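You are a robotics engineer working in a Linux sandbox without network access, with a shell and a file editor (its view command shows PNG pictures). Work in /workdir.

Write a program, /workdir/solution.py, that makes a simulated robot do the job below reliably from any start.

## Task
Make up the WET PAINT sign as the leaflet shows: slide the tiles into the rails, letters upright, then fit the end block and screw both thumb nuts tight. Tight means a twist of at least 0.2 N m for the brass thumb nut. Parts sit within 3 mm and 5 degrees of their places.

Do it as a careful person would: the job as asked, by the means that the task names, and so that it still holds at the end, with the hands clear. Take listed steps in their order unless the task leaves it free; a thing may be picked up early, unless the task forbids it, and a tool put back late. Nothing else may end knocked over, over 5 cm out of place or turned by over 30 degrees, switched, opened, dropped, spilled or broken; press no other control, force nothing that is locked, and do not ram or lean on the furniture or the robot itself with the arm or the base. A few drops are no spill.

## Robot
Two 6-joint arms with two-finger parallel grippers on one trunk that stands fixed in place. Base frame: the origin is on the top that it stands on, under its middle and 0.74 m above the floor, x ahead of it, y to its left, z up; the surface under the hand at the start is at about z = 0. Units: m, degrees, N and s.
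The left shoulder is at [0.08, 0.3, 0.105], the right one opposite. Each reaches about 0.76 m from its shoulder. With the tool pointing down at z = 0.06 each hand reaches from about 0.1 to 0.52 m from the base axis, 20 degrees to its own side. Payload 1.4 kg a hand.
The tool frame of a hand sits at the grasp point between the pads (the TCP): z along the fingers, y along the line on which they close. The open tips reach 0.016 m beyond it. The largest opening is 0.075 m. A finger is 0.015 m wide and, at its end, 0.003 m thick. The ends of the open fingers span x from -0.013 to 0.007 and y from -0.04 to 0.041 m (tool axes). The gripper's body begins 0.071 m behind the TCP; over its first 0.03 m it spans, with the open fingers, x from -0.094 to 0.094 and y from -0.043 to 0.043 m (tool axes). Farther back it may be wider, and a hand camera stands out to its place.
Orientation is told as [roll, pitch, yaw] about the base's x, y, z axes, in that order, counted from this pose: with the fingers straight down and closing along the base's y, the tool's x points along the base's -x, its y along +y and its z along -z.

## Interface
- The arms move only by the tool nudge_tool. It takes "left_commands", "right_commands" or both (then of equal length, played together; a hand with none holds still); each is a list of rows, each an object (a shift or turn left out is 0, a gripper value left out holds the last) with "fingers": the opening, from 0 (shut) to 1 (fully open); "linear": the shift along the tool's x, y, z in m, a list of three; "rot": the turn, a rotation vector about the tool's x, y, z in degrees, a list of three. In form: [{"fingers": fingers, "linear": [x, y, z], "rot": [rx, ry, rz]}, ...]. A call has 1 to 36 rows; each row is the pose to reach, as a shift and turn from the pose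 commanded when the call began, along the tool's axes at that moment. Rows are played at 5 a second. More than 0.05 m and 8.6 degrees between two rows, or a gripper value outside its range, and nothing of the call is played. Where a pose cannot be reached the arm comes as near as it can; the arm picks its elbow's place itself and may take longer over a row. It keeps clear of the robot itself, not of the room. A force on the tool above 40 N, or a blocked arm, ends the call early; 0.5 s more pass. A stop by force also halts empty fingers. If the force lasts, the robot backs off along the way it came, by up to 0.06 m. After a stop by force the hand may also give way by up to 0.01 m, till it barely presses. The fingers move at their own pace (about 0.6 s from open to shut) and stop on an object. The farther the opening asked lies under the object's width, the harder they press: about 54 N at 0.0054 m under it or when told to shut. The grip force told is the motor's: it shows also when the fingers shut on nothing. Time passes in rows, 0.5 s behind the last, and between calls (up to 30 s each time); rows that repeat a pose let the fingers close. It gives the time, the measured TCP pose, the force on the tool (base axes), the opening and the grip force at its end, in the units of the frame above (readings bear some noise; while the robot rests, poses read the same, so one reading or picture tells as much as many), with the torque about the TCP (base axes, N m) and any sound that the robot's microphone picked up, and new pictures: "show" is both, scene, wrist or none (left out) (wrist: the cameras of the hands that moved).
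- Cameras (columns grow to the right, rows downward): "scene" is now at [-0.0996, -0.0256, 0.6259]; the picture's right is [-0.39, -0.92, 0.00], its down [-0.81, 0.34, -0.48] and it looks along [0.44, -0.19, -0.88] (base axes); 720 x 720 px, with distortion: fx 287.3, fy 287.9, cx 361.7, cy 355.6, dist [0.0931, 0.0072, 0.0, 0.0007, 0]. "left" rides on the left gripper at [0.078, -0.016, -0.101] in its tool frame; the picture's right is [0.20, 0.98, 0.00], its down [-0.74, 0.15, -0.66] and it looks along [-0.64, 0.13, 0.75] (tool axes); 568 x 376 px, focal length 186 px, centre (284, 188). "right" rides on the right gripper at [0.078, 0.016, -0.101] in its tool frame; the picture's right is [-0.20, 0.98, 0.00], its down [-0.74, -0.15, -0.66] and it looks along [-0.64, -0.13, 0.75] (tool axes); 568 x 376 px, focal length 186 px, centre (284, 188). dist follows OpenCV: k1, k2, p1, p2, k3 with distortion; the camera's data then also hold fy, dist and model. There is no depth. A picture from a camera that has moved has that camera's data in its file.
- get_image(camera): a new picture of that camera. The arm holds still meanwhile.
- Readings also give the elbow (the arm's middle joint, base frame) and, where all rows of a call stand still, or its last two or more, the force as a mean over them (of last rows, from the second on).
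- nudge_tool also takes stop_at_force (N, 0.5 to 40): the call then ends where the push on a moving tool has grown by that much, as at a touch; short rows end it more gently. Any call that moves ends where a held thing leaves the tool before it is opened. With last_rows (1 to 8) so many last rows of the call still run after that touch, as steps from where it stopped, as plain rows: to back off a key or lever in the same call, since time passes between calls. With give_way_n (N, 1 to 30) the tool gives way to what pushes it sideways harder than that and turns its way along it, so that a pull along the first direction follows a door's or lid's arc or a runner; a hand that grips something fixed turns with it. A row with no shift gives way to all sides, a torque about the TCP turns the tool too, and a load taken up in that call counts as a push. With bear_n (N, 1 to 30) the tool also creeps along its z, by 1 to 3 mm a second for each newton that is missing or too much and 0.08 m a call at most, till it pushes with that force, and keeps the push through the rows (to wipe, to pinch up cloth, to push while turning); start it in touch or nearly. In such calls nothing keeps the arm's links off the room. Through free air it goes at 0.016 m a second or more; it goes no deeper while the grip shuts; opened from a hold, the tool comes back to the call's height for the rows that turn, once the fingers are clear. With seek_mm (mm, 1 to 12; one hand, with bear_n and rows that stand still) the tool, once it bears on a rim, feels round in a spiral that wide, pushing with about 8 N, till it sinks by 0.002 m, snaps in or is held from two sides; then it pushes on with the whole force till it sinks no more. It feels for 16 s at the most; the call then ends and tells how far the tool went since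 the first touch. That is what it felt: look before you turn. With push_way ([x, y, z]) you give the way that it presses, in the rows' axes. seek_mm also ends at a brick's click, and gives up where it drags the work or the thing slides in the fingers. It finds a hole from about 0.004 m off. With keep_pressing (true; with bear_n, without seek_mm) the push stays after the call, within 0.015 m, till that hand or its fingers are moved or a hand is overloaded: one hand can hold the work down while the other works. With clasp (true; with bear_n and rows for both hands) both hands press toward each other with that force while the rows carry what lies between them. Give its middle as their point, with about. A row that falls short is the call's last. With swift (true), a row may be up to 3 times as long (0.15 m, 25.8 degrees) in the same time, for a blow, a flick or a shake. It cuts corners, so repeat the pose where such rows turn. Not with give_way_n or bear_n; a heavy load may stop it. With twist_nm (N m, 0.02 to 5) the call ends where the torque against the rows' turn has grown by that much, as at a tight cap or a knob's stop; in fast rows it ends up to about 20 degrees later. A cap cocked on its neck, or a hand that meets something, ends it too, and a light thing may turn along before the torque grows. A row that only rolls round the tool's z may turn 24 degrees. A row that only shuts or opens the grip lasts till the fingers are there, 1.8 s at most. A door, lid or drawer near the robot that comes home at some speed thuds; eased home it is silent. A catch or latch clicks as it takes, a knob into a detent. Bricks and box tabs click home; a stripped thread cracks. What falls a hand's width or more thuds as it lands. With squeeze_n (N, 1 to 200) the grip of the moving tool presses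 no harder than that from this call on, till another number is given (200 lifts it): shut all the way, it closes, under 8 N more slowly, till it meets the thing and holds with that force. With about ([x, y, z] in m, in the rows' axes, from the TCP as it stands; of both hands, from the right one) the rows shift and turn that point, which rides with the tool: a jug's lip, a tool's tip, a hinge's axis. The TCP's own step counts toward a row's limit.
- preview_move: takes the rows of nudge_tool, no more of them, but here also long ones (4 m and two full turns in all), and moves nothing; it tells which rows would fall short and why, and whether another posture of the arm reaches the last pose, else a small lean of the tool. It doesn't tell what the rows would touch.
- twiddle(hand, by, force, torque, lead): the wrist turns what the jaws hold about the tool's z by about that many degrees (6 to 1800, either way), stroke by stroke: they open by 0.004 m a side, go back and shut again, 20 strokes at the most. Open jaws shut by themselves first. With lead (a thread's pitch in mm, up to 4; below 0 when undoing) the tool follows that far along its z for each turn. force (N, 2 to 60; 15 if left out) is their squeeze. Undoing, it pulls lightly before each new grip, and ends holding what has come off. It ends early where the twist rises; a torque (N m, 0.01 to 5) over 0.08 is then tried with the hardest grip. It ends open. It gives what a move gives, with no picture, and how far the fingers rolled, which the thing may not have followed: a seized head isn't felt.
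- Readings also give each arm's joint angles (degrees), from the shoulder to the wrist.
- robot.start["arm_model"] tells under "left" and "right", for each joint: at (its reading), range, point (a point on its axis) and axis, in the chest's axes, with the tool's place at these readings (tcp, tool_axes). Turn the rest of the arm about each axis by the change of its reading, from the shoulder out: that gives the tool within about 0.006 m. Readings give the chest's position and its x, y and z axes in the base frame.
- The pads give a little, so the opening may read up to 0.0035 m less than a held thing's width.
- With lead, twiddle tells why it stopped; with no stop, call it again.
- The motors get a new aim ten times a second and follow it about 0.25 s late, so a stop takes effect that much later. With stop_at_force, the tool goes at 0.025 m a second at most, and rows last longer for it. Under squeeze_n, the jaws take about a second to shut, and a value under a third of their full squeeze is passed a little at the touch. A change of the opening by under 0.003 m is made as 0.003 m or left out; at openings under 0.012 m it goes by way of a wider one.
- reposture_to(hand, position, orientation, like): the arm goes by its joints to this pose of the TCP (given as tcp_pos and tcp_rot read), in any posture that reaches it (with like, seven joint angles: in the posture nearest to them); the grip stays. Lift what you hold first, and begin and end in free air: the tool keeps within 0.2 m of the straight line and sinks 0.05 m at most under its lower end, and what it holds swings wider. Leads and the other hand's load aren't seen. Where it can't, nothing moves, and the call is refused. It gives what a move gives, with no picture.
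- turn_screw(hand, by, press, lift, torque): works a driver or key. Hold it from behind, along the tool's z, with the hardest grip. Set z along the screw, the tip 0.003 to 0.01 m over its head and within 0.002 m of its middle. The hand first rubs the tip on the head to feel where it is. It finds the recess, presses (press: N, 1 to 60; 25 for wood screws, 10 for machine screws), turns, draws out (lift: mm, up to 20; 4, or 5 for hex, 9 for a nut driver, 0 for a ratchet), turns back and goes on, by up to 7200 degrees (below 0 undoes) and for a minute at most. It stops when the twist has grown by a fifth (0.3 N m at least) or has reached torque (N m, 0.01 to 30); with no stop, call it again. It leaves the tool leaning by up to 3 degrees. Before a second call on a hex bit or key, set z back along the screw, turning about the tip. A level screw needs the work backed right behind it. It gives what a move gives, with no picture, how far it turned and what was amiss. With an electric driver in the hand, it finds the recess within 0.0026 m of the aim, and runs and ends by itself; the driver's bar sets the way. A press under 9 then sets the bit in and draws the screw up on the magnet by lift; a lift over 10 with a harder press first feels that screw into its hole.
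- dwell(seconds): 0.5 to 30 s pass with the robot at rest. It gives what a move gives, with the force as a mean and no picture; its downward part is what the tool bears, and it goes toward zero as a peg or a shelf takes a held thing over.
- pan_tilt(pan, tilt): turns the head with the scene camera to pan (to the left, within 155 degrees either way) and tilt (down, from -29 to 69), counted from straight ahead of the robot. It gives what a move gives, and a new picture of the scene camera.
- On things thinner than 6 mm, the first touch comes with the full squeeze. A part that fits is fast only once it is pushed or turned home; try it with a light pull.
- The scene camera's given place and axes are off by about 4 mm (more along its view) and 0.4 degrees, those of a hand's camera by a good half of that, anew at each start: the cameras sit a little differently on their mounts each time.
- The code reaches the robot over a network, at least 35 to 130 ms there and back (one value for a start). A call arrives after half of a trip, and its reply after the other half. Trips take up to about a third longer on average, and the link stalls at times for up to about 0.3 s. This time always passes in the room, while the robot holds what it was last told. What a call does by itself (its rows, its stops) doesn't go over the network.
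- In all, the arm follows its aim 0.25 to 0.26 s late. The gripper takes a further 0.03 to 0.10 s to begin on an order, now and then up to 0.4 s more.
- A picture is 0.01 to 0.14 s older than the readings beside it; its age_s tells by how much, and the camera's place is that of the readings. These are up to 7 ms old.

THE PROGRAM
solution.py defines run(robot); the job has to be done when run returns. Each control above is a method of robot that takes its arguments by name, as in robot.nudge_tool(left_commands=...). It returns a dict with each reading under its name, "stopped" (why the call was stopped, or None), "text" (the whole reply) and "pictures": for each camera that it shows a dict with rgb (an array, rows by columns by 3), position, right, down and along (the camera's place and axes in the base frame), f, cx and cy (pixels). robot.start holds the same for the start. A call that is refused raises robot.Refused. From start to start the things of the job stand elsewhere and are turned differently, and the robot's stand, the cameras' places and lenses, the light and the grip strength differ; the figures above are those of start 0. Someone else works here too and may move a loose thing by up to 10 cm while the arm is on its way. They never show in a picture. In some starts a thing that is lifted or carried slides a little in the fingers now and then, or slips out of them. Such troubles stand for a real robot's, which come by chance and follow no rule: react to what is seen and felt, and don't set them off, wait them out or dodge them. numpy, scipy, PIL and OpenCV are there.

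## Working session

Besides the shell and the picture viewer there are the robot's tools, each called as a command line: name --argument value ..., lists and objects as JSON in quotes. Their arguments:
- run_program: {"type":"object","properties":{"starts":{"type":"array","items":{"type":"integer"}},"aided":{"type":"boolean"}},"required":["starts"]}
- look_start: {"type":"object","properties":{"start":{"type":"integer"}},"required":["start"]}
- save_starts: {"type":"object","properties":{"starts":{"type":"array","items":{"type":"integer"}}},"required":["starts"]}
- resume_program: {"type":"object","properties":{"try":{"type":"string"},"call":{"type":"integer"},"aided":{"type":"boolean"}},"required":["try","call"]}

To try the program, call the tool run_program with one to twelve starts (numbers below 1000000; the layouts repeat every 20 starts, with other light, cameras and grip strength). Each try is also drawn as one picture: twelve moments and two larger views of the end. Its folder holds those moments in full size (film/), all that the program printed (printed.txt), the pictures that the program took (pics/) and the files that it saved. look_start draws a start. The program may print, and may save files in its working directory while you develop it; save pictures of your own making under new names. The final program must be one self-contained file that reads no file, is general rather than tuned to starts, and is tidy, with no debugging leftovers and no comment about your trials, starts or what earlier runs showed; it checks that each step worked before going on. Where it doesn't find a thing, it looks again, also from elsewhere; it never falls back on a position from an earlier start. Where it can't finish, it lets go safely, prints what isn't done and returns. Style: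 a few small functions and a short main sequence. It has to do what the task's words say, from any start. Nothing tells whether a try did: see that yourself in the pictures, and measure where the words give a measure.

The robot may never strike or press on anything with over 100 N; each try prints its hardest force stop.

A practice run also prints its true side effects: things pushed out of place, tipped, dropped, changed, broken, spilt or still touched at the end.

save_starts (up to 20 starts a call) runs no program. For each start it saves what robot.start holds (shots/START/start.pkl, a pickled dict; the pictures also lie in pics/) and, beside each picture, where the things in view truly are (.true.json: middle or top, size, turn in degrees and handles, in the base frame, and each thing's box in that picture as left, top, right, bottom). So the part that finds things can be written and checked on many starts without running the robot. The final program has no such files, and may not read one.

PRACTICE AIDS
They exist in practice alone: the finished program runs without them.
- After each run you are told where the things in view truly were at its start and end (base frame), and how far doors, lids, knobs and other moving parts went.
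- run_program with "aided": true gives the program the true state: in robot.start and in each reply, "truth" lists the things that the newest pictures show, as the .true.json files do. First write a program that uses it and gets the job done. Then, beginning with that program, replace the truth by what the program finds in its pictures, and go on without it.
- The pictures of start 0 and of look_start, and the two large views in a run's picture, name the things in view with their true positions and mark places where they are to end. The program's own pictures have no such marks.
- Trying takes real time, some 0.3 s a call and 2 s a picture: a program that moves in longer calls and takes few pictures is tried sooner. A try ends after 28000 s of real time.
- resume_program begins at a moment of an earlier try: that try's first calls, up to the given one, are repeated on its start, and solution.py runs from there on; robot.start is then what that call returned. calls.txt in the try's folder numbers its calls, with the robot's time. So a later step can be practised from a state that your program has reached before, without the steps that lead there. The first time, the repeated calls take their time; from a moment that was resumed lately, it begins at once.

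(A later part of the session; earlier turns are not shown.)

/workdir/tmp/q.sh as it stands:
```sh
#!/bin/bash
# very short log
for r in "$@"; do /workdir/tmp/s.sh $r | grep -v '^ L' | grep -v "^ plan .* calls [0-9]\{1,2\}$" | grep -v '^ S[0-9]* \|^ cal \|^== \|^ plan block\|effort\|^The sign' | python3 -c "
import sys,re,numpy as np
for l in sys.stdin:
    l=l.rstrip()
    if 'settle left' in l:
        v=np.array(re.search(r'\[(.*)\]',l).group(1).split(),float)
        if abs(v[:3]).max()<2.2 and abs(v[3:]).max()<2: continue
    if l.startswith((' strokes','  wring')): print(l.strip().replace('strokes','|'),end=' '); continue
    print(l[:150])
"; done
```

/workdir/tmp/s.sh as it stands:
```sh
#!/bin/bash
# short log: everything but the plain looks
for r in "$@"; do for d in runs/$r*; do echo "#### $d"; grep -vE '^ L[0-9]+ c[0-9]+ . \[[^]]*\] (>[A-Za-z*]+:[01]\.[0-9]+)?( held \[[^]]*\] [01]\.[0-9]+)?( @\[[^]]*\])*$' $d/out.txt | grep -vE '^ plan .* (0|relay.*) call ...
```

run_program --starts '[323,302,306,314,316,317,318,343]'

```text
start 323: the program ran to its end; ended at 1618 s after 1014 calls; force stops 0; side effects: none; picture: runs/044_start323/film.png
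truly, at the start (base frame, m): railed sign board middle [0.3, 0.074, 0.019], turned -148.0 degrees; diamond tile middle [0.424, 0.416, 0.011], turned -88.0 degrees; letter w tile middle [0.46, -0.195, 0.011], turned -81.0 degrees; letter e tile middle [0.335, 0.503, 0.011], turned -88.0 degrees; letter t tile middle [0.252, 0.411, 0.011], turned -88.0 degrees; diamond tile middle [0.387, -0.282, 0.011], turned -81.0 degrees; letter p tile middle [0.249, 0.501, 0.011], turned -88.0 degrees; letter a tile middle [0.472, -0.269, 0.011], turned -81.0 degrees; letter i tile middle [0.421, 0.506, 0.011], turned -88.0 degrees; letter n tile middle [0.338, 0.413, 0.011], turned -88.0 degrees; letter t tile middle [0.375, -0.208, 0.011], turned -81.0 degrees; end block middle [0.428, -0.354, 0.01], turned -81.0 degrees; brass thumb nut middle [0.253, -0.116, 0.007], turned 81.0 degrees; brass thumb nut middle [0.069, -0.171, 0.007], turned -136.0 degrees; end block tray middle [0.387, -0.285, 0.007], turned -81.0 degrees; tile tray middle [0.336, 0.458, 0.007], turned -88.0 degrees
truly, at the end (base frame, m): railed sign board middle [0.299, 0.076, 0.019], turned -149.0 degrees; diamond tile middle [0.243, 0.0, 0.021], turned -149.0 degrees; letter w tile middle [0.356, 0.069, 0.021], turned -149.0 degrees; letter e tile middle [0.318, 0.046, 0.021], turned -149.0 degrees; letter t tile middle [0.206, 0.062, 0.021], turned -149.0 degrees; diamond tile middle [0.393, 0.091, 0.021], turned -149.0 degrees; letter p tile middle [0.357, 0.153, 0.021], turned -149.0 degrees; letter a tile middle [0.319, 0.13, 0.021], turned -149.0 degrees; letter i tile middle [0.281, 0.108, 0.021], turned -149.0 degrees; letter n tile middle [0.243, 0.085, 0.021], turned -149.0 degrees; letter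 t tile middle [0.28, 0.023, 0.021], turned -149.0 degrees; end block middle [0.181, 0.006, 0.02], turned 31.0 degrees; brass thumb nut middle [0.219, -0.057, 0.033], turned 82.0 degrees; brass thumb nut middle [0.143, 0.07, 0.033], turned -133.0 degrees; orange t-shirt middle [0.297, -0.54, 0.035], its own corners (two of the hem, then the upper outer ends) [[0.216, -0.535, 0.002], [0.292, -0.517, 0.001], [0.313, -0.638, 0.001], [0.236, -0.467, 0.003]], the middle of its top edge [0.389, -0.593, 0.002], 17% lying open; tile tray middle [0.336, 0.458, 0.007], turned -88.0 degrees

start 302: the program ran to its end; ended at 1711 s after 955 calls; force stops 0; side effects: none; picture: runs/044_start302/film.png
truly, at the start (base frame, m): railed sign board middle [0.362, -0.144, 0.019], turned -104.0 degrees; diamond tile middle [0.45, 0.154, 0.011], turned -95.0 degrees; letter w tile middle [0.396, -0.449, 0.011], turned -76.0 degrees; letter e tile middle [0.371, 0.251, 0.011], turned -95.0 degrees; letter t tile middle [0.278, 0.169, 0.011], turned -95.0 degrees; diamond tile middle [0.331, -0.543, 0.011], turned -76.0 degrees; letter p tile middle [0.286, 0.258, 0.011], turned -95.0 degrees; letter a tile middle [0.414, -0.521, 0.011], turned -76.0 degrees; letter i tile middle [0.457, 0.244, 0.011], turned -95.0 degrees; letter n tile middle [0.364, 0.162, 0.011], turned -95.0 degrees; letter t tile middle [0.312, -0.47, 0.011], turned -76.0 degrees; end block middle [0.379, -0.61, 0.01], turned -76.0 degrees; brass thumb nut middle [0.27, -0.362, 0.007], turned -42.0 degrees; brass thumb nut middle [0.144, -0.313, 0.007], turned -163.0 degrees; tile tray middle [0.368, 0.206, 0.007], turned -95.0 degrees; end block tray middle [0.332, -0.546, 0.007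], turned -76.0 degrees
truly, at the end (base frame, m): railed sign board middle [0.364, -0.144, 0.019], turned -103.0 degrees; diamond tile middle [0.378, -0.237, 0.021], turned -104.0 degrees; letter w tile middle [0.408, -0.109, 0.021], turned -104.0 degrees; letter e tile middle [0.398, -0.151, 0.021], turned -104.0 degrees; letter t tile middle [0.308, -0.22, 0.021], turned -103.0 degrees; diamond tile middle [0.419, -0.066, 0.021], turned -103.0 degrees; letter p tile middle [0.349, -0.049, 0.021], turned -103.0 degrees; letter a tile middle [0.339, -0.092, 0.021], turned -103.0 degrees; letter i tile middle [0.329, -0.135, 0.021], turned -103.0 degrees; letter n tile middle [0.318, -0.178, 0.021], turned -103.0 degrees; letter t tile middle [0.389, -0.194, 0.021], turned -104.0 degrees; end block middle [0.332, -0.277, 0.02], turned -103.0 degrees; brass thumb nut middle [0.404, -0.294, 0.033], turned 7.0 degrees; brass thumb nut middle [0.26, -0.26, 0.033], turned -121.0 degrees; end block tray middle [0.332, -0.546, 0.007], turned -76.0 degrees; orange t-shirt middle [0.297, -0.79, 0.035], its own corners (two of the hem, then the upper outer ends) [[0.216, -0.785, 0.002], [0.292, -0.767, 0.001], [0.313, -0.888, 0.001], [0.236, -0.717, 0.003]], the middle of its top edge [0.389, -0.843, 0.002], 17% lying open

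start 306: the program ran to its end; ended at 1573 s after 834 calls; force stops 0; side effects: none; picture: runs/044_start306/film.png
truly, at the start (base frame, m): railed sign board middle [0.333, -0.097, 0.019], turned -81.0 degrees; diamond tile middle [0.449, 0.19, 0.011], turned -100.0 degrees; letter w tile middle [0.484, -0.4, 0.011], turned -89.0 degrees; letter e tile middle [0.38, 0.294, 0.011], turned -100.0 degrees; letter t tile middle [0.28, 0.221, 0.011], turned -100.0 degrees; diamond tile middle [0.399, -0.477, 0.011], turned -89.0 degrees; letter p tile middle [0.296, 0.309, 0.011], turned -100.0 degrees; letter a tile middle [0.485, -0.475, 0.011], turned -89.0 degrees; letter i tile middle [0.465, 0.279, 0.011], turned -100.0 degrees; letter n tile middle [0.364, 0.205, 0.011], turned -100.0 degrees; letter t tile middle [0.398, -0.402, 0.011], turned -89.0 degrees; end block middle [0.431, -0.553, 0.01], turned -89.0 degrees; brass thumb nut middle [0.233, -0.313, 0.007], turned 47.0 degrees; brass thumb nut middle [0.286, -0.418, 0.011], turned 158.0 degrees; tile tray middle [0.372, 0.25, 0.007], turned -100.0 degrees; end block tray middle [0.399, -0.48, 0.007], turned -89.0 degrees
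truly, at the end (base frame, m): railed sign board middle [0.334, -0.096, 0.019], turned -80.0 degrees; diamond tile middle [0.384, -0.177, 0.021], turned -81.0 degrees; letter w tile middle [0.362, -0.046, 0.021], turned -81.0 degrees; letter e tile middle [0.37, -0.09, 0.021], turned -81.0 degrees; letter t tile middle [0.313, -0.188, 0.021], turned -81.0 degrees; diamond tile middle [0.355, -0.003, 0.021], turned -81.0 degrees; letter p tile middle [0.284, -0.015, 0.021], turned -81.0 degrees; letter a tile middle [0.292, -0.058, 0.021], turned -81.0 degrees; letter i tile middle [0.299, -0.102, 0.021], turned -81.0 degrees; letter n tile middle [0.306, -0.145, 0.021], turned -81.0 degrees; letter t tile middle [0.377, -0.133, 0.021], turned -81.0 degrees; end block middle [0.357, -0.231, 0.02], turned -80.0 degrees; brass thumb nut middle [0.43, -0.219, 0.033], turned 117.0 degrees; brass thumb nut middle [0.284, -0.243, 0.033], turned -133.0 degrees; orange t-shirt middle [0.297, -0.74, 0.035], its own corners (two of the hem, then the upper outer ends) [[0.216, -0.735, 0.002], [0.292, -0.717, 0.001], [0.313, -0.838, 0.001], [0.236, -0.667, 0.003]], the middle of its top edge [0.389, -0.793, 0.002], 17% lying open; end block tray middle [0.399, -0.48, 0.007], turned -89.0 degrees

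start 314: the program ran to its end; ended at 1479 s after 777 calls; force stops 0; side effects: none; picture: runs/044_start314/film.png
truly, at the start (base frame, m): railed sign board middle [0.351, -0.187, 0.019], turned -91.0 degrees; diamond tile middle [0.41, 0.138, 0.011], turned -82.0 degrees; letter w tile middle [0.466, -0.439, 0.011], turned -84.0 degrees; letter e tile middle [0.313, 0.216, 0.011], turned -82.0 degrees; letter t tile middle [0.239, 0.116, 0.011], turned -82.0 degrees; diamond tile middle [0.389, -0.523, 0.011], turned -84.0 degrees; letter p tile middle [0.227, 0.205, 0.011], turned -82.0 degrees; letter a tile middle [0.474, -0.513, 0.011], turned -84.0 degrees; letter i tile middle [0.398, 0.228, 0.011], turned -82.0 degrees; letter n tile middle [0.324, 0.127, 0.011], turned -82.0 degrees; letter t tile middle [0.381, -0.448, 0.011], turned -84.0 degrees; end block middle [0.427, -0.596, 0.01], turned -84.0 degrees; brass thumb nut middle [0.165, -0.391, 0.007], turned 167.0 degrees; brass thumb nut middle [0.226, -0.319, 0.007], turned -19.0 degrees; tile tray middle [0.318, 0.172, 0.007], turned -82.0 degrees; end block tray middle [0.389, -0.526, 0.007], turned -84.0 degrees
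truly, at the end (base frame, m): railed sign board middle [0.351, -0.187, 0.019], turned -91.0 degrees; diamond tile middle [0.385, -0.275, 0.021], turned -91.0 degrees; letter w tile middle [0.388, -0.143, 0.021], turned -91.0 degrees; letter e tile middle [0.387, -0.187, 0.021], turned -91.0 degrees; letter t tile middle [0.313, -0.274, 0.021], turned -91.0 degrees; diamond tile middle [0.388, -0.099, 0.021], turned -91.0 degrees; letter p tile middle [0.316, -0.098, 0.021], turned -91.0 degrees; letter a tile middle [0.315, -0.142, 0.021], turned -91.0 degrees; letter i tile middle [0.315, -0.186, 0.021], turned -91.0 degrees; letter n tile middle [0.314, -0.23, 0.021], turned -91.0 degrees; letter t tile middle [0.386, -0.231, 0.021], turned -91.0 degrees; end block middle [0.348, -0.324, 0.02], turned -91.0 degrees; brass thumb nut middle [0.274, -0.322, 0.033], turned -135.0 degrees; brass thumb nut middle [0.422, -0.325, 0.033], turned 40.0 degrees; orange t-shirt middle [0.297, -0.79, 0.035], its own corners (two of the hem, then the upper outer ends) [[0.216, -0.785, 0.002], [0.292, -0.767, 0.001], [0.313, -0.888, 0.001], [0.236, -0.717, 0.003]], the middle of its top edge [0.389, -0.843, 0.002], 17% lying open; end block tray middle [0.389, -0.526, 0.007], turned -84.0 degrees

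start 316: the program ran to its end; ended at 1934 s after 1060 calls; force stops 0; side effects: none; picture: runs/044_start316/film.png
truly, at the start (base frame, m): railed sign board middle [0.254, 0.107, 0.019], turned 6.0 degrees; diamond tile middle [0.395, 0.39, 0.011], turned -98.0 degrees; letter w tile middle [0.408, -0.219, 0.011], turned -91.0 degrees; letter e tile middle [0.322, 0.491, 0.011], turned -98.0 degrees; diamond tile middle [0.321, -0.293, 0.011], turned -91.0 degrees; letter p tile middle [0.236, 0.502, 0.011], turned -98.0 degrees; letter a tile middle [0.407, -0.294, 0.011], turned -91.0 degrees; letter i tile middle [0.407, 0.479, 0.011], turned -98.0 degrees; letter n tile middle [0.31, 0.402, 0.011], turned -98.0 degrees; letter t tile middle [0.322, -0.218, 0.011], turned -91.0 degrees; end block middle [0.35, -0.37, 0.01], turned -91.0 degrees; brass thumb nut middle [0.256, -0.228, 0.011], turned 74.0 degrees; brass thumb nut middle [0.096, -0.106, 0.007], turned -44.0 degrees; end block tray middle [0.321, -0.296, 0.007], turned -91.0 degrees; tile tray middle [0.316, 0.446, 0.007], turned -98.0 degrees; orange t-shirt middle [0.297, -0.54, 0.035], its own corners (two of the hem, then the upper outer ends) [[0.216, -0.535, 0.002], [0.292, -0.517, 0.001], [0.313, -0.638, 0.001], [0.236, -0.467, 0.003]], the middle of its top edge [0.389, -0.593, 0.002], 17% lying open
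truly, at the end (base frame, m): railed sign board middle [0.253, 0.108, 0.019], turned 6.0 degrees; diamond tile middle [0.161, 0.133, 0.021], turned 6.0 degrees; letter w tile middle [0.205, 0.138, 0.021], turned 6.0 degrees; letter e tile middle [0.248, 0.143, 0.021], turned 6.0 degrees; letter t tile middle [0.292, 0.148, 0.021], turned 6.0 degrees; diamond tile middle [0.336, 0.153, 0.021], turned 6.0 degrees; letter p tile middle [0.169, 0.062, 0.021], turned 6.0 degrees; letter a tile middle [0.213, 0.067, 0.021], turned 6.0 degrees; letter i tile middle [0.256, 0.071, 0.021], turned 6.0 degrees; letter n tile middle [0.3, 0.076, 0.021], turned 6.0 degrees; letter t tile middle [0.344, 0.081, 0.021], turned 6.0 degrees; end block middle [0.389, 0.122, 0.02], turned 6.0 degrees; brass thumb nut middle [0.397, 0.049, 0.033], turned 168.0 degrees; brass thumb nut middle [0.381, 0.196, 0.033], turned -125.0 degrees; orange t-shirt middle [0.297, -0.54, 0.035], its own corners (two of the hem, then the upper outer ends) [[0.216, -0.535, 0.002], [0.292, -0.517, 0.001], [0.313, -0.638, 0.001], [0.236, -0.467, 0.003]], the middle of its top edge [0.389, -0.593, 0.002], 17% lying open; tile tray middle [0.316, 0.446, 0.007], turned -98.0 degrees

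start 317: the program ran to its end; ended at 1588 s after 825 calls; force stops 0; side effects: none; picture: runs/044_start317/film.png
truly, at the start (base frame, m): railed sign board middle [0.274, -0.051, 0.019], turned 178.0 degrees; diamond tile middle [0.42, 0.307, 0.011], turned -85.0 degrees; letter w tile middle [0.45, -0.296, 0.011], turned -86.0 degrees; letter e tile middle [0.326, 0.389, 0.011], turned -85.0 degrees; letter t tile middle [0.249, 0.291, 0.011], turned -85.0 degrees; diamond tile middle [0.369, -0.377, 0.011], turned -86.0 degrees; letter p tile middle [0.24, 0.381, 0.011], turned -85.0 degrees; letter a tile middle [0.455, -0.371, 0.011], turned -86.0 degrees; letter i tile middle [0.412, 0.397, 0.011], turned -85.0 degrees; letter n tile middle [0.335, 0.299, 0.011], turned -85.0 degrees; letter t tile middle [0.364, -0.302, 0.011], turned -86.0 degrees; end block middle [0.404, -0.452, 0.01], turned -86.0 degrees; brass thumb nut middle [0.147, -0.241, 0.007], turned -101.0 degrees; brass thumb nut middle [0.217, -0.225, 0.007], turned 91.0 degrees; tile tray middle [0.33, 0.344, 0.007], turned -85.0 degrees; end block tray middle [0.369, -0.38, 0.007], turned -86.0 degrees
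truly, at the end (base frame, m): railed sign board middle [0.275, -0.052, 0.019], turned 179.0 degrees; diamond tile middle [0.187, -0.086, 0.021], turned 179.0 degrees; letter w tile middle [0.319, -0.089, 0.021], turned 179.0 degrees; letter e tile middle [0.275, -0.088, 0.021], turned 179.0 degrees; letter t tile middle [0.189, -0.013, 0.021], turned 179.0 degrees; diamond tile middle [0.363, -0.09, 0.021], turned 179.0 degrees; letter p tile middle [0.364, -0.018, 0.021], turned 179.0 degrees; letter a tile middle [0.32, -0.017, 0.021], turned 179.0 degrees; letter i tile middle [0.277, -0.016, 0.021], turned 179.0 degrees; letter n tile middle [0.233, -0.014, 0.021], turned 179.0 degrees; letter t tile middle [0.231, -0.087, 0.021], turned 179.0 degrees; end block middle [0.138, -0.049, 0.02], turned -1.0 degrees; brass thumb nut middle [0.136, -0.123, 0.033], turned -101.0 degrees; brass thumb nut middle [0.14, 0.025, 0.033], turned 62.0 degrees; orange t-shirt middle [0.297, -0.64, 0.035], its own corners (two of the hem, then the upper outer ends) [[0.216, -0.635, 0.002], [0.292, -0.617, 0.001], [0.313, -0.738, 0.001], [0.236, -0.567, 0.003]], the middle of its top edge [0.389, -0.693, 0.002], 17% lying open; tile tray middle [0.33, 0.344, 0.007], turned -85.0 degrees

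start 318: the program ran to its end; ended at 1561 s after 790 calls; force stops 0; side effects: none; picture: runs/044_start318/film.png
truly, at the start (base frame, m): railed sign board middle [0.304, -0.09, 0.019], turned -177.0 degrees; diamond tile middle [0.431, 0.143, 0.011], turned -101.0 degrees; letter w tile middle [0.396, -0.355, 0.011], turned -86.0 degrees; letter e tile middle [0.363, 0.248, 0.011], turned -101.0 degrees; letter t tile middle [0.262, 0.175, 0.011], turned -101.0 degrees; diamond tile middle [0.316, -0.436, 0.011], turned -86.0 degrees; letter p tile middle [0.279, 0.264, 0.011], turned -101.0 degrees; letter a tile middle [0.402, -0.429, 0.011], turned -86.0 degrees; letter i tile middle [0.448, 0.231, 0.011], turned -101.0 degrees; letter n tile middle [0.346, 0.159, 0.011], turned -101.0 degrees; letter t tile middle [0.31, -0.361, 0.011], turned -86.0 degrees; end block middle [0.352, -0.51, 0.01], turned -86.0 degrees; brass thumb nut middle [0.198, -0.237, 0.007], turned -118.0 degrees; tile tray middle [0.355, 0.203, 0.007], turned -101.0 degrees; end block tray middle [0.316, -0.439, 0.007], turned -86.0 degrees; wet paint sign leaflet middle [0.629, -0.146, 0.133], turned -91.0 degrees
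truly, at the end (base frame, m): railed sign board middle [0.303, -0.091, 0.019], turned -177.0 degrees; diamond tile middle [0.394, -0.122, 0.021], turned -177.0 degrees; letter w tile middle [0.35, -0.125, 0.021], turned -177.0 degrees; letter e tile middle [0.306, -0.127, 0.021], turned -177.0 degrees; letter t tile middle [0.262, -0.13, 0.021], turned -177.0 degrees; diamond tile middle [0.218, -0.132, 0.021], turned -177.0 degrees; letter p tile middle [0.389, -0.05, 0.021], turned -177.0 degrees; letter a tile middle [0.346, -0.053, 0.021], turned -177.0 degrees; letter i tile middle [0.302, -0.055, 0.021], turned -177.0 degrees; letter n tile middle [0.258, -0.058, 0.021], turned -177.0 degrees; letter t tile middle [0.214, -0.06, 0.021], turned -177.0 degrees; end block middle [0.167, -0.098, 0.02], turned 3.0 degrees; brass thumb nut middle [0.171, -0.173, 0.033], turned -146.0 degrees; brass thumb nut middle [0.162, -0.025, 0.033], turned -52.0 degrees; orange t-shirt middle [0.297, -0.74, 0.035], its own corners (two of the hem, then the upper outer ends) [[0.216, -0.735, 0.002], [0.292, -0.717, 0.001], [0.313, -0.838, 0.001], [0.236, -0.667, 0.003]], the middle of its top edge [0.389, -0.793, 0.002], 17% lying open; end block tray middle [0.316, -0.439, 0.007], turned -86.0 degrees

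start 343: the program ran to its end; ended at 1597 s after 993 calls; force stops 0; side effects: none; picture: runs/044_start343/film.png
truly, at the start (base frame, m): railed sign board middle [0.3, 0.074, 0.019], turned -148.0 degrees; diamond tile middle [0.424, 0.416, 0.011], turned -88.0 degrees; letter w tile middle [0.46, -0.195, 0.011], turned -81.0 degrees; letter e tile middle [0.335, 0.503, 0.011], turned -88.0 degrees; letter t tile middle [0.252, 0.411, 0.011], turned -88.0 degrees; diamond tile middle [0.387, -0.282, 0.011], turned -81.0 degrees; letter p tile middle [0.249, 0.501, 0.011], turned -88.0 degrees; letter a tile middle [0.472, -0.269, 0.011], turned -81.0 degrees; letter i tile middle [0.421, 0.506, 0.011], turned -88.0 degrees; letter n tile middle [0.338, 0.413, 0.011], turned -88.0 degrees; letter t tile middle [0.375, -0.208, 0.011], turned -81.0 degrees; end block middle [0.428, -0.354, 0.01], turned -81.0 degrees; brass thumb nut middle [0.253, -0.116, 0.007], turned 81.0 degrees; brass thumb nut middle [0.069, -0.171, 0.007], turned -136.0 degrees; end block tray middle [0.387, -0.285, 0.007], turned -81.0 degrees; tile tray middle [0.336, 0.458, 0.007], turned -88.0 degrees
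truly, at the end (base frame, m): railed sign board middle [0.3, 0.075, 0.019], turned -148.0 degrees; diamond tile middle [0.245, -0.002, 0.021], turned -148.0 degrees; letter w tile middle [0.357, 0.068, 0.021], turned -148.0 degrees; letter e tile middle [0.319, 0.044, 0.021], turned -148.0 degrees; letter t tile middle [0.207, 0.059, 0.021], turned -148.0 degrees; diamond tile middle [0.394, 0.091, 0.021], turned -148.0 degrees; letter p tile middle [0.357, 0.152, 0.021], turned -148.0 degrees; letter a tile middle [0.319, 0.128, 0.021], turned -148.0 degrees; letter i tile middle [0.282, 0.105, 0.021], turned -148.0 degrees; letter n tile middle [0.244, 0.082, 0.021], turned -148.0 degrees; letter t tile middle [0.282, 0.021, 0.021], turned -148.0 degrees; end block middle [0.184, 0.003, 0.02], turned 32.0 degrees; brass thumb nut middle [0.222, -0.06, 0.033], turned 69.0 degrees; brass thumb nut middle [0.145, 0.066, 0.033], turned -104.0 degrees; orange t-shirt middle [0.297, -0.54, 0.035], its own corners (two of the hem, then the upper outer ends) [[0.216, -0.535, 0.002], [0.292, -0.517, 0.001], [0.313, -0.638, 0.001], [0.236, -0.467, 0.003]], the middle of its top edge [0.389, -0.593, 0.002], 17% lying open; tile tray middle [0.336, 0.458, 0.007], turned -88.0 degrees
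```

```bash
cd /workdir && ls && for r in 323 302 306 314 316 317 318 343; do echo "== $r"; tmp/q.sh 044_start$r; done 2>&1 | cut -c1-200 | head -200
```

```text
__pycache__
build.sh
dev
mk.sh
pics
runs
shots
solution.py
src
src_v1
src_v2
src_v3
src_v4
src_v5
src_v6
src_v7
start0
tmp
== 323
#### runs/044_start323
| right lean 0 [300. 102.] wring 0.44/0.08 wring 0.35/0.08  plan nut [  66. -178.    0.] right turn -120 lean 8 op 75 relay [ 260. -100.] -150 calls 268
| left lean 8 [180. -18.] wring 0.41/0.06 wring 0.43/0.06 END t=1618 calls 1014 real 1177
== 302
#### runs/044_start302
tile 5 of *WET*: the * has been moved
| right lean 0 [195.  -3.] wring 0.32/0.06 wring 0.44/0.06  plan nut [ 143. -311.    0.] right turn 120 lean 16 op 34 0 calls 126
| right lean 0 [210.  12.] wring 0.43/0.09 wring 0.45/0.09 END t=1711 calls 955 real 1258
== 306
#### runs/044_start306
| right lean 0 [195.  -3.] wring 0.43/0.05 wring 0.43/0.05 | right lean 0 [180. -18.] wring 0.46/0.09 wring 0.54/0.09 END t=1573 calls 834 real 1194
== 314
#### runs/044_start314
| right lean 0 [180. -18.] wring 0.42/0.07 wring 0.44/0.07 | right lean 0 [180. -18.] wring 0.58/0.08 wring 0.42/0.08 END t=1479 calls 777 real 1140
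== 316
#### runs/044_start316
   settle left [ 0.8 -0.7 -2.4  0.  -0.   0.1] 4
   settle left [-0.1 -0.3 -4.8 -0.2 -0.1  0.1] 5
   settle left [-0.8  0.1 -5.4  0.1  0.1 -0. ] 5
   settle left [-0.1 -0.1 -4.7 -0.   0.2  0. ] 5
   settle left [ 0.2 -0.  -5.6 -0.1 -0.1  0.1] 5
   settle left [-0.5  0.3 -3.9  0.1  0.2  0. ] 5
| left lean 0 [  75. -123.] wring 0.51/0.08 wring 0.43/0.08 | left lean 0 [  60. -138.]    settle left [ 0.3 -0.6 -2.2  0.   0.2  0.1] 4
wring 0.46/0.08 wring 0.42/0.08 END t=1934 calls 1060 real 1329
== 317
#### runs/044_start317
tile 3 of *WET*: the E has been moved
| right lean 8 [345. 147.] wring 0.43/0.08 wring 0.49/0.08 | left lean 8 [210.  12.] wring 0.34/0.09 wring 0.43/0.09 END t=1588 calls 825 real 1184
== 318
#### runs/044_start318
| right lean 0 [315. 117.] wring 0.46/0.09 wring 0.45/0.09 | right lean 8 [345. 147.] wring 0.44/0.08 wring 0.41/0.08 END t=1561 calls 790 real 1124
== 343
#### runs/044_start343
| right lean 0 [300. 102.] wring 0.37/0.10 wring 0.47/0.10  plan nut [  73. -170.    0.] right turn -120 lean 8 op 75 relay [ 280. -120.] -120 calls 261
   !! call 819 ["right hand out of reach, : row 36 (row 36: the robot's body; short by 0.01 m and 0.0 degrees)"]
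| left lean 8 [180. -18.] wring 0.47/0.10 wring 0.45/0.10 END t=1597 calls 993 real 1192
```

```bash
cd /workdir && cat mk.sh && wc src/*.py
```

```text
#!/bin/bash
cd /workdir; ./build.sh a_geometry.py b_parts.py c_vision.py d_find.py e_arm.py f_plan.py g_steps.py "$@"; python3 -m py_compile solution.py && wc -l solution.py
   89   312  2360 src/a_geometry.py
  177  1178  8633 src/b_parts.py
  151  1172  9170 src/c_vision.py
  166  1160  9160 src/d_find.py
  395  2552 20966 src/e_arm.py
  100   730  5168 src/f_plan.py
  446  2452 21436 src/g_steps.py
   18    39   936 src/x_data.py
  100   362  6670 src/x_exp.py
    9    32   550 src/x_fric.py
    8    36   624 src/x_nut.py
   24    82  1186 src/x_prev.py
    7    15   203 src/y_quiet.py
  112   441  6185 src/z_debug.py
   41   116  2118 src/z_exp.py
   17    46   759 src/z_t.py
 1860 10725 96124 total
```

```bash
cd /workdir && ./mk.sh && awk 'length>120' solution.py | wc -l && sed -n 1,420p solution.py
```

```text
1524 solution.py
0
"""Makes up the WET PAINT sign: tiles into the rails, the end block onto its studs, the thumb nuts tight.

All poses are 4 x 4 matrices in the base frame. The parts are found with the scene camera and then
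measured with the hand cameras, by laying their outlines on the edges of the picture. The same
measurements tell how far each hand truly is from where its motors say.
"""
import contextlib
import itertools
import re

import cv2
import numpy as np
from scipy.linalg import block_diag
from scipy.optimize import linear_sum_assignment
from scipy.spatial import ConvexHull
from scipy.spatial.transform import Rotation

MM = 0.001
inv = np.linalg.inv
norm = np.linalg.norm


class Trouble(Exception):
    """A step that did not work."""


# ---------------------------------------------------------------- poses

def frame(pos=(0, 0, 0), yaw=0.0, pitch=0.0, roll=0.0):
    T = np.eye(4)
    T[:3, :3] = Rotation.from_euler("xyz", [roll, pitch, yaw], degrees=True).as_matrix()
    T[:3, 3] = pos
    return T


def rotation(axes):
    return Rotation.from_matrix(np.transpose(axes)).as_matrix()


def apply(T, points):
    shift = T[:3, 3] if T.ndim == 2 else T[..., None, :3, 3]
    return np.asarray(points) @ np.swapaxes(T[..., :3, :3], -1, -2) + shift


def yaw_of(T):
    return np.degrees(np.arctan2(T[1, 0], T[0, 0]))


def tilt_of(T):
    return np.degrees(np.arccos(min(1.0, T[2, 2])))


def wrap(degrees, period=360):
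    return (degrees + period / 2) % period - period / 2


def nudged(T, twist):
    """T shifted by twist[:3] and turned about its own origin by twist[3:], along the base axes."""
    out = T.copy()
    out[:3, :3] = Rotation.from_rotvec(twist[3:]).as_matrix() @ T[:3, :3]
    out[:3, 3] += twist[:3]
    return out


def twist_between(A, B):
    return np.r_[B[:3, 3] - A[:3, 3], Rotation.from_matrix(B[:3, :3] @ A[:3, :3].T).as_rotvec()]


def raised(T, height):
    return frame((0, 0, height)) @ T


def spread(shift, height, tilt, yaw):
    """Standard deviations of a twist, from millimetres and degrees."""
    return np.r_[np.array([shift, shift, height]) * MM, np.radians([tilt, tilt, yaw])]


def level(shift, yaw):
    """The same for a thing that is known to lie flat."""
    return spread(shift, 0.1, 0.05, yaw)


def independent(*spreads):
    return np.diag(np.concatenate(spreads) ** 2)


EXACT = np.full(6, 1e-6)


# ---------------------------------------------------------------- the parts (outlines in mm)

TABLE, WOOD, RAIL, BROWN, FACE, FLANK, RED, TRAY, BRASS, STEEL, HOLE, HAND = range(12)
COLOURS = np.array([(165, 165, 160), (195, 145, 85), (50, 52, 56), (80, 50, 35), (235, 235, 232), (165, 165, 160),
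                    (185, 35, 40), (220, 190, 125), (200, 150, 40), (170, 170, 175), (30, 22, 16), (45, 45, 45)], float)
DECK, RAIL_TOP, STUD_TOP, BLOCK_HEIGHT = 13.6, 20.8, 38.0, 12.0
STOP_X, RAIL_END, STUD_X, STUD_Y, ROW_Y, TILE_WIDTH = -111.6, 111.5, 137.3, 74.25, 36.1, 44.1
ROWS = (("*WET*", ROW_Y), ("PAINT", -ROW_Y))
STOCK = list(ROWS[0][0] + ROWS[1][0]) + ["block", "nut", "nut", "back"]
# Sections through a finger in the tool's frame: z, the two ends of x, the thickness.
FINGER_CUTS = ((-35, -39.6, 9.4, 12.7), (-20.8, -32.3, 9.4, 7.6), (-2.8, -20.4, 7.1, 4.9),
               (9.2, -11.2, 7.7, 2.5), (16.7, -3.4, 7.7, 0.3))
SYMMETRY = {"back": 180, "*": 180, "I": 180, "N": 180, "block": 180, "nut": 1}


def box(x0, x1, y0, y1):
    return [(x0, y0), (x1, y0), (x1, y1), (x0, y1)]


def disc(x, y, radius, corners=12):
    angles = np.arange(corners) * 2 * np.pi / corners
    return np.c_[x + radius * np.cos(angles), y + radius * np.sin(angles)]


def stroke(bottom_left, bottom_right, top_left, top_right):
    return [(bottom_left, -18.3), (bottom_right, -18.3), (top_right, 18.3), (top_left, 18.3)]


def stem(left, right):
    return stroke(left, right, left, right)


def with_mirror(*outlines):
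    return list(outlines) + [[(-x, y) for x, y in outline] for outline in outlines]


GLYPHS = {
    "*": [[(0, 13.5), (-10.6, 0), (0, -13.5), (10.6, 0)]],
    "W": with_mirror(stroke(7.2, 11.5, 13.4, 18.7), stroke(5.2, 10, -1.2, 2.8)),
    "E": [stem(-15, -7.5), box(-15, 13.8, 12.8, 18.3), box(-15, 12.2, -2.8, 2.8), box(-15, 14.9, -18.3, -12.8)],
    "T": [stem(-3.6, 3.6), box(-15.3, 15.3, 12.8, 18.3)],
    "P": [stem(-15.1, -7.8), [(-8, 18.3), (5, 18.3), (10.5, 16.2), (14, 12.5), (4, 12.8), (-8, 12.8)],
          [(4, 12.8), (14, 12.5), (15.2, 6.5), (7.9, 8.5)], [(7.9, 4.5), (7.9, 8.5), (15.2, 6.5), (13.6, 0), (4, 0.5)],
          [(-8, -5.3), (4, -5.3), (10, -3.5), (13.6, 0), (4, 0.5), (-8, 0.5)]],
    "A": with_mirror(stroke(9.2, 15.2, -1.2, 3.6)) + [box(-8, 8, -8.5, -3.4)],
    "I": [stem(-3.6, 3.6)],
    "N": with_mirror(stem(8.9, 15.4)) + [stroke(7.5, 15.4, -15.4, -7.5)],
}


def hull_planes(points):
    planes = ConvexHull(points).equations
    return planes[np.unique(planes.round(5), axis=0, return_index=True)[1]]


class Shape:
    """Convex prisms (outline, bottom, top, material of the top, of the sides) and points along their edges.

    A prism that tapers has two outlines.
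    """

    def __init__(self, prisms, step=3.0):
        self.prisms, self.solids, points, tangents = prisms, [], [], []
        for outline, z0, z1, top, side in prisms:
            rings = np.broadcast_to(outline, (2, *np.shape(outline)[-2:]))
            low, high = (np.c_[ring, np.full(len(ring), z)] * MM for ring, z in zip(rings, (z0, z1)))
            self.solids.append((hull_planes(np.vstack([low, high])), top, side))
            edges = list(zip(high, np.roll(high, 1, 0)))
            edges += list(zip(low, np.roll(low, 1, 0))) if z1 - z0 > 0.5 else []
            edges += list(zip(low, high)) if z1 - z0 > 3 else []
            for a, b in edges:
                count = max(1, int(norm(b - a) / MM / step))
                points += [a + (b - a) * (k + 0.5) / count for k in range(count)]
                tangents += [(b - a) / norm(b - a)] * count
        self.points, self.tangents = np.array(points), np.array(tangents)
        self.size = np.r_[2 * abs(self.points[:, :2]).max(0), self.points[:, 2].max()]


def board_shape():
    prisms = [(box(-161, 161, -88.2, 88.2), 0, DECK, WOOD, WOOD),
              (box(-161, STOP_X, -88.2, 88.2), DECK, 24.8, BROWN, BROWN)]
    x0, x1, x2, lead = STOP_X, RAIL_END - 9.2, RAIL_END, 3.2
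    for mid, out, z0, z1 in ((6.4, 65.5, DECK, 18.1), (10.5, 61.8, 18.1, RAIL_TOP)):
        rails = [[(x0, -mid), (x1, -mid), (x2, lead - mid), (x2, mid - lead), (x1, mid), (x0, mid)]]
        outer = np.array([(x0, out), (x1, out), (x2, out + lead), (x2, 88.3), (x0, 88.3)])
        rails += [outer * (1, -1), outer]
        prisms += [(rail, z0, z1, RAIL, RAIL) for rail in rails]
    return Shape(prisms + [(disc(STUD_X, s * STUD_Y, 2.8), DECK, STUD_TOP, STEEL, STEEL) for s in (-1, 1)], 4)


def tile_shape(glyph):
    return Shape([(box(-22.1, 22.1, -29.1, 29.1), 0, 3.4, FLANK, FLANK),
                  (box(-22.1, 22.1, -24.1, 24.1), 3.4, 10.6, FACE, FLANK)]
                 + [(outline, 10.6, 12.9, RED, RED) for outline in glyph], 2.5)


def fingers_shape():
    """The fully open fingers in the tool's frame."""
    prisms, levels = [], [cut[0] for cut in FINGER_CUTS]
    for side in (-1, 1):
        rings = [box(x0, x1, side * 37.5, side * (37.5 + thick)) for _, x0, x1, thick in FINGER_CUTS]
        prisms += [(rings[k:k + 2], *levels[k:k + 2], RAIL, RAIL) for k in range(len(levels) - 1)]
    shape = Shape(prisms, 1.5)
    lengthwise = abs(shape.tangents[:, 2]) > 0.3
    shape.points, shape.tangents = shape.points[lengthwise], shape.tangents[lengthwise]
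    return shape


SHAPES = {letter: tile_shape(glyph) for letter, glyph in GLYPHS.items()}
SHAPES["board"], SHAPES["fingers"], SHAPES["blank"] = board_shape(), fingers_shape(), tile_shape([])
SHAPES["block"] = Shape([(box(-24.2, 24.2, -88, 88), 0, BLOCK_HEIGHT, BROWN, BROWN)]
                        + [(disc(0, s * STUD_Y, 3.5), BLOCK_HEIGHT, BLOCK_HEIGHT + 0.05, HOLE, HOLE) for s in (-1, 1)])
SHAPES["back"] = Shape([(box(-22.1, 22.1, -24.1, 24.1), 2.3, 9.5, FLANK, FLANK),
                        (box(-22.1, 22.1, -29.1, 29.1), 9.5, 12.9, FACE, FLANK)], 2.5)
SHAPES["shadow"] = Shape([(box(-2.1, 2.1, -88, 88), 0, 0.05, HOLE, HOLE)])
SHAPES["nut"] = Shape([(disc(0, 0, 6.5), 0, 3.8, BRASS, BRASS), (disc(0, 0, 13.15, 32), 3.8, 13.8, BRASS, BRASS),
                       (disc(0, 0, 2.9), 13.8, 13.85, HOLE, HOLE)])
SHAPES["tray"] = Shape([(box(-115, 115, -140, 140), 0, 4, TRAY, TRAY)]
                       + [(box(s * 111, s * 115, -140, 140), 4, 13, TRAY, TRAY) for s in (-1, 1)]
                       + [(box(-115, 115, s * 136, s * 140), 4, 13, TRAY, TRAY) for s in (-1, 1)], 12)


class Thing:
    """A part, where it is believed to be, and the doubt that has arisen about that since it was last measured."""

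    def __init__(self, kind, pose=np.eye(4)):
        self.kind, self.shape, self.pose = kind, SHAPES[kind], pose
        self.doubt = level(5, 3)

    def correct(self, twist):
        self.pose = nudged(self.pose, twist)

    def foot(self, share, count):
        """A grid of points over this share of its underside, in its own frame."""
        steps = np.linspace(-0.5, 0.5, count)
        return np.array(list(itertools.product(steps, steps, [0]))) * self.shape.size * share


def apart(one, other):
    return norm(one.pose[:2, 3] - other.pose[:2, 3])


def joined(base, parts):
    """The shape of a thing with the parts that lie on it."""
    prisms = list(base.shape.prisms)
    for part in parts:
        T = inv(base.pose) @ part.pose
        x, y, z = T[:3, 3] / MM
        prisms += [(outline @ T[:2, :2].T + (x, y), z0 + z, z1 + z, top, side)
                   for outline, z0, z1, top, side in part.shape.prisms]
    return Shape(prisms, 4)


def cast(origin, targets, bodies):
    """Material met by the ray to each target, and at which share of the way; bodies are (pose, solids)."""
    depth, stuff = np.full(len(targets), np.inf), np.full(len(targets), TABLE)
    for T, solids in bodies:
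        start, rays = apply(inv(T), origin), (targets - origin) @ T[:3, :3]
        for planes, top, side in solids:
            slope = rays @ planes[:, :3].T
            t = -(planes[:, :3] @ start + planes[:, 3]) / np.where(slope == 0, 1e-12, slope)
            enter = np.where(slope < 0, t, -np.inf)
            near = enter.max(1)
            hit = (near < np.where(slope >= 0, t, np.inf).min(1)) & (near > 0) & (near < depth)
            depth[hit] = near[hit]
            stuff[hit] = np.where(planes[enter[hit].argmax(1), 2] > 0.9, top, side)
    return stuff, depth


def clearance(points, things):
    """How far each point is at least from the things; below zero inside one."""
    gap = np.full(points.shape[:-1], np.inf)
    for thing in things:
        own = apply(inv(thing.pose), points)
        for planes, _, _ in thing.shape.solids:
            gap = np.minimum(gap, (own @ planes[:, :3].T + planes[:, 3]).max(-1))
    return gap
# ---------------------------------------------------------------- measuring in a picture

def features(rgb):
    """Brightness and two colour ratios, so that steps between materials hardly depend on the light."""
    g = np.log(np.asarray(rgb, np.float32) + 25)
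    return np.stack([0.5 * g.mean(-1), g[..., 0] - g[..., 1], g[..., 1] - g[..., 2]], -1)


def sample(image, px):
    px = px.astype(np.float32)
    return cv2.remap(image, px[..., 0], px[..., 1], cv2.INTER_LINEAR, borderMode=cv2.BORDER_REPLICATE)


class View:
    """One picture with its camera; solids are the parts of the hand in front of it, in the camera's frame."""

    def __init__(self, picture):
        self.rgb = picture["rgb"].astype(np.float32)
        self.feat = features(cv2.GaussianBlur(self.rgb, (0, 0), 0.6))
        self.pose = frame(picture["position"])
        self.pose[:3, :3] = rotation([picture["right"], picture["down"], picture["along"]])
        self.focal = np.array([picture["f"], picture.get("fy", picture["f"])])
        self.centre = np.array([picture["cx"], picture["cy"]]) - 0.5
        self.dist = picture.get("dist", np.zeros(5))
        self.solids, self.colours = [], COLOURS.copy()

    def project(self, points):
        q = apply(inv(self.pose), points)
        xy = q[..., :2] / np.maximum(q[..., 2:], 1e-3)
        x, y, r2 = xy[..., 0], xy[..., 1], np.minimum((xy ** 2).sum(-1), 9)
        k1, k2, p1, p2, k3 = self.dist
        skew = np.stack([2 * p1 * x * y + p2 * (r2 + 2 * x * x), p1 * (r2 + 2 * y * y) + 2 * p2 * x * y], -1)
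        return (xy * (1 + r2 * (k1 + r2 * (k2 + r2 * k3)))[..., None] + skew) * self.focal + self.centre

    def inside(self, px, margin=3):
        return ((px > margin) & (px < np.array(self.rgb.shape[1::-1]) - 1 - margin)).all(-1)

    def heed_glare(self, nut):
        """Takes the colour of brass from this nut's top, if that mirrors a lamp."""
        top = apply(raised(nut.pose, nut.shape.size[2]), nut.foot(0.6, 6))
        colour = np.median(sample(self.rgb, self.project(top[None]))[0], axis=0)
        if colour[:2].min() > 200:
            self.colours[BRASS] = colour

    def contour(self, thing, scenery):
        """The thing's edge points that show here: their indices, normals and the colour step across them."""
        points = apply(thing.pose, thing.shape.points)
        index = np.flatnonzero(self.inside(self.project(points)))
        points, tangents = points[index], thing.shape.tangents[index] @ thing.pose[:3, :3].T
        rays = points - self.pose[:3, 3]
        across = np.cross(rays, tangents)
        sine = norm(across, axis=1) / norm(rays, axis=1)
        across /= np.maximum(sine, 1e-6)[:, None] * self.focal[0]
        targets = np.vstack([points + k * across for k in (-1.2, -0.05, 0.05, 1.2)])
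        bodies = [(t.pose, t.shape.solids) for t in scenery] + [(self.pose, self.solids)]
        stuff, depth = (a.reshape(4, -1) for a in cast(self.pose[:3, 3], targets, bodies))
        step = features(self.colours[stuff[3]]) - features(self.colours[stuff[0]])
        good = (stuff[0] == stuff[1]) & (stuff[2] == stuff[3]) & (stuff != HAND).all(0) & (sine > 0.25)
        good &= (abs(depth[1:3].min(0) - 1) * norm(rays, axis=1) < 2 * MM) & (norm(step, axis=1) > 0.1)
        along = self.project(points[good] + 1e-5 * tangents[good]) - self.project(points[good])
        return index[good], np.c_[-along[:, 1], along[:, 0]] / norm(along, axis=1, keepdims=True), step[good]

    def edges(self, thing, scenery, reach):
        """For each contour point the best edge within reach pixels: index, pixel, normal, strength, contrast due."""
        index, normals, step = self.contour(thing, scenery)
        if len(index) == 0:
            return index, normals, normals, np.zeros(0), np.zeros(0)
        px, rows = self.project(apply(thing.pose, thing.shape.points[index])), np.arange(len(index))
        s = np.arange(-reach - 2, reach + 2.01, 0.5)
        grid, aside = px[:, None] + s[None, :, None] * normals[:, None], 0.8 * normals[:, None, ::-1] * [1, -1]
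        feat, rgb = (sum(sample(image, grid + k * aside) for k in (-1, 0, 1)) / 3 for image in (self.feat, self.rgb))
        s, change, size = s[2:-2], feat[:, 4:] - feat[:, :-4], norm(step, axis=1, keepdims=True)
        match = np.einsum("nsc,nc->ns", change, step / size)
        score = match * np.maximum(match, 0) / (norm(change, axis=2) + 1e-6) / size
        best = (np.minimum(score, 0.6 + 0.3 * score) * np.exp(-0.4 * (s / reach) ** 2))[:, 2:-2].argmax(1) + 2
        change = rgb[:, 3:-1] - rgb[:, 1:-3]
        slope = np.einsum("nsc,nc->ns", change, change[rows, best])
        peak = np.clip(best + slope[rows[:, None], best[:, None] + np.arange(-2, 3)].argmax(1) - 2, 1, len(s) - 2)
        a, b, c = (slope[rows, peak + k] for k in (-1, 0, 1))
        offset = s[peak] + 0.5 * np.clip(0.5 * (a - c) / np.minimum(a - 2 * b + c, -1e-6), -1, 1)
        return index, px + offset[:, None] * normals, normals, score[rows, best], size[:, 0]

    def support(self, things, scenery):
        """The share of the things' outlines that lies on edges, along the worse direction; 0 if little shows."""
        marks = [np.zeros((3, 0))]
        for thing in things:
            index, target, normals, strength, contrast = self.edges(thing, scenery, 2)
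            miss = ((target - self.project(apply(thing.pose, thing.shape.points[index]))) * normals).sum(1)
            marks.append([(abs(miss) < 1.2) & (strength > 0.15), abs(thing.shape.tangents[index, 0]), contrast])
        met, along_x, contrast = np.hstack(marks)
        groups = [group for group in (along_x < 0.8, along_x > 0.6) if group.sum() >= 25] + [along_x >= 0]
        weights = np.minimum(contrast, 0.7) ** 2
        return min(np.average(met[k], weights=weights[k]) for k in groups) if len(met) >= 15 else 0


def misses(view, thing, found, scale):
    """Weighted distances from a thing's outline to the edges found, and their slopes by camera and thing twist."""
    index, target, normals, strength, _ = found
    points = apply(thing.pose, thing.shape.points[index])
    px = view.project(points)
    miss = ((target - px) * normals).sum(1)
    slope = np.stack([((view.project(points + 1e-6 * e) - px) * normals).sum(1) for e in np.eye(3)], 1) / 1e-6
    by_camera, by_thing = (np.c_[slope, np.cross(points - T[:3, 3], slope)] for T in (view.pose, thing.pose))
    weight = np.clip(strength / 0.3, 0, 1) / (1 + (miss / scale) ** 2) / max(scale, 0.7)
    return weight * miss, weight[:, None] * np.c_[-by_camera, by_thing]


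def fit(view, things, scenery, prior, reaches, expected=None, ignored=()):
    """Moves the camera and the things till the outlines lie on the edges; returns the covariance of their twists.

    prior is that covariance beforehand, the camera's first, about the expected poses (else the present ones).
    """
    movers, known = [view] + things, inv(prior)
    expected = expected or [mover.pose for mover in movers]
    for reach in reaches:
        found = {thing: view.edges(thing, scenery, reach) for thing in things if thing not in ignored}
        for scale in (reach / 2, reach / 4, max(reach / 6, 0.4)):
            H, g = known.copy(), known @ np.concatenate([twist_between(m.pose, T) for m, T in zip(movers, expected)])
            for thing in found:
                miss, J = misses(view, thing, found[thing], scale)
                rows = np.r_[:6, 6 * movers.index(thing) + np.arange(6)]
                H[np.ix_(rows, rows)] += J.T @ J
                g[rows] += J.T @ miss
            for mover, twist in zip(movers, np.linalg.solve(H, g).reshape(-1, 6)):
                mover.pose = nudged(mover.pose, twist)
    return inv(H)


def line_up(view, things, cov):
    """Tries many camera poses within the covariance, and takes the one that lays the outlines nearest to edges."""
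    marks = [np.zeros((0, 9))]
    for thing in things:
        index, normals, step = view.contour(thing, things)
        wanted = normals[:, :, None] * (step / (step ** 2).sum(1, keepdims=True))[:, None]
        marks.append(np.c_[apply(thing.pose, thing.shape.points[index]), wanted.reshape(-1, 6)])
    marks = np.vstack(marks)
    marks = marks[::len(marks) // 300 + 1]
    best, random = np.zeros((1, 6)), np.random.default_rng(0)
    for blur, share, count in ((4, 1.5, 5000), (2.5, 0.4, 60), (1.8, 0.15, 40)):
        soft = cv2.GaussianBlur(view.feat, (0, 0), blur) * blur / 2.8
        slopes = np.dstack([cv2.Sobel(soft, -1, 1, 0), cv2.Sobel(soft, -1, 0, 1)])
        twists = np.vstack(best[:, None] + share * random.multivariate_normal(np.zeros(6), cov, (len(best), count)))
        turns = Rotation.from_rotvec(twists[:, 3:]).as_matrix() @ view.pose[:3, :3]
        q = (marks[:, :3] - view.pose[:3, 3] - twists[:, None, :3]) @ turns
        px = q[..., :2] / q[..., 2:] * view.focal + view.centre
        at = np.clip(px.round().astype(int), 0, np.array(view.rgb.shape[1::-1]) - 1)
        match = np.clip(np.einsum("rnc,nc->rn", slopes[at[..., 1], at[..., 0]], marks[:, 3:]), -0.2, 0.6)
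        best = twists[np.argsort(-(match * view.inside(px)).sum(1))[:40]]
    view.pose = nudged(view.pose, best[0])


# ---------------------------------------------------------------- finding things

def plan_of(shape, cell, margin):
```

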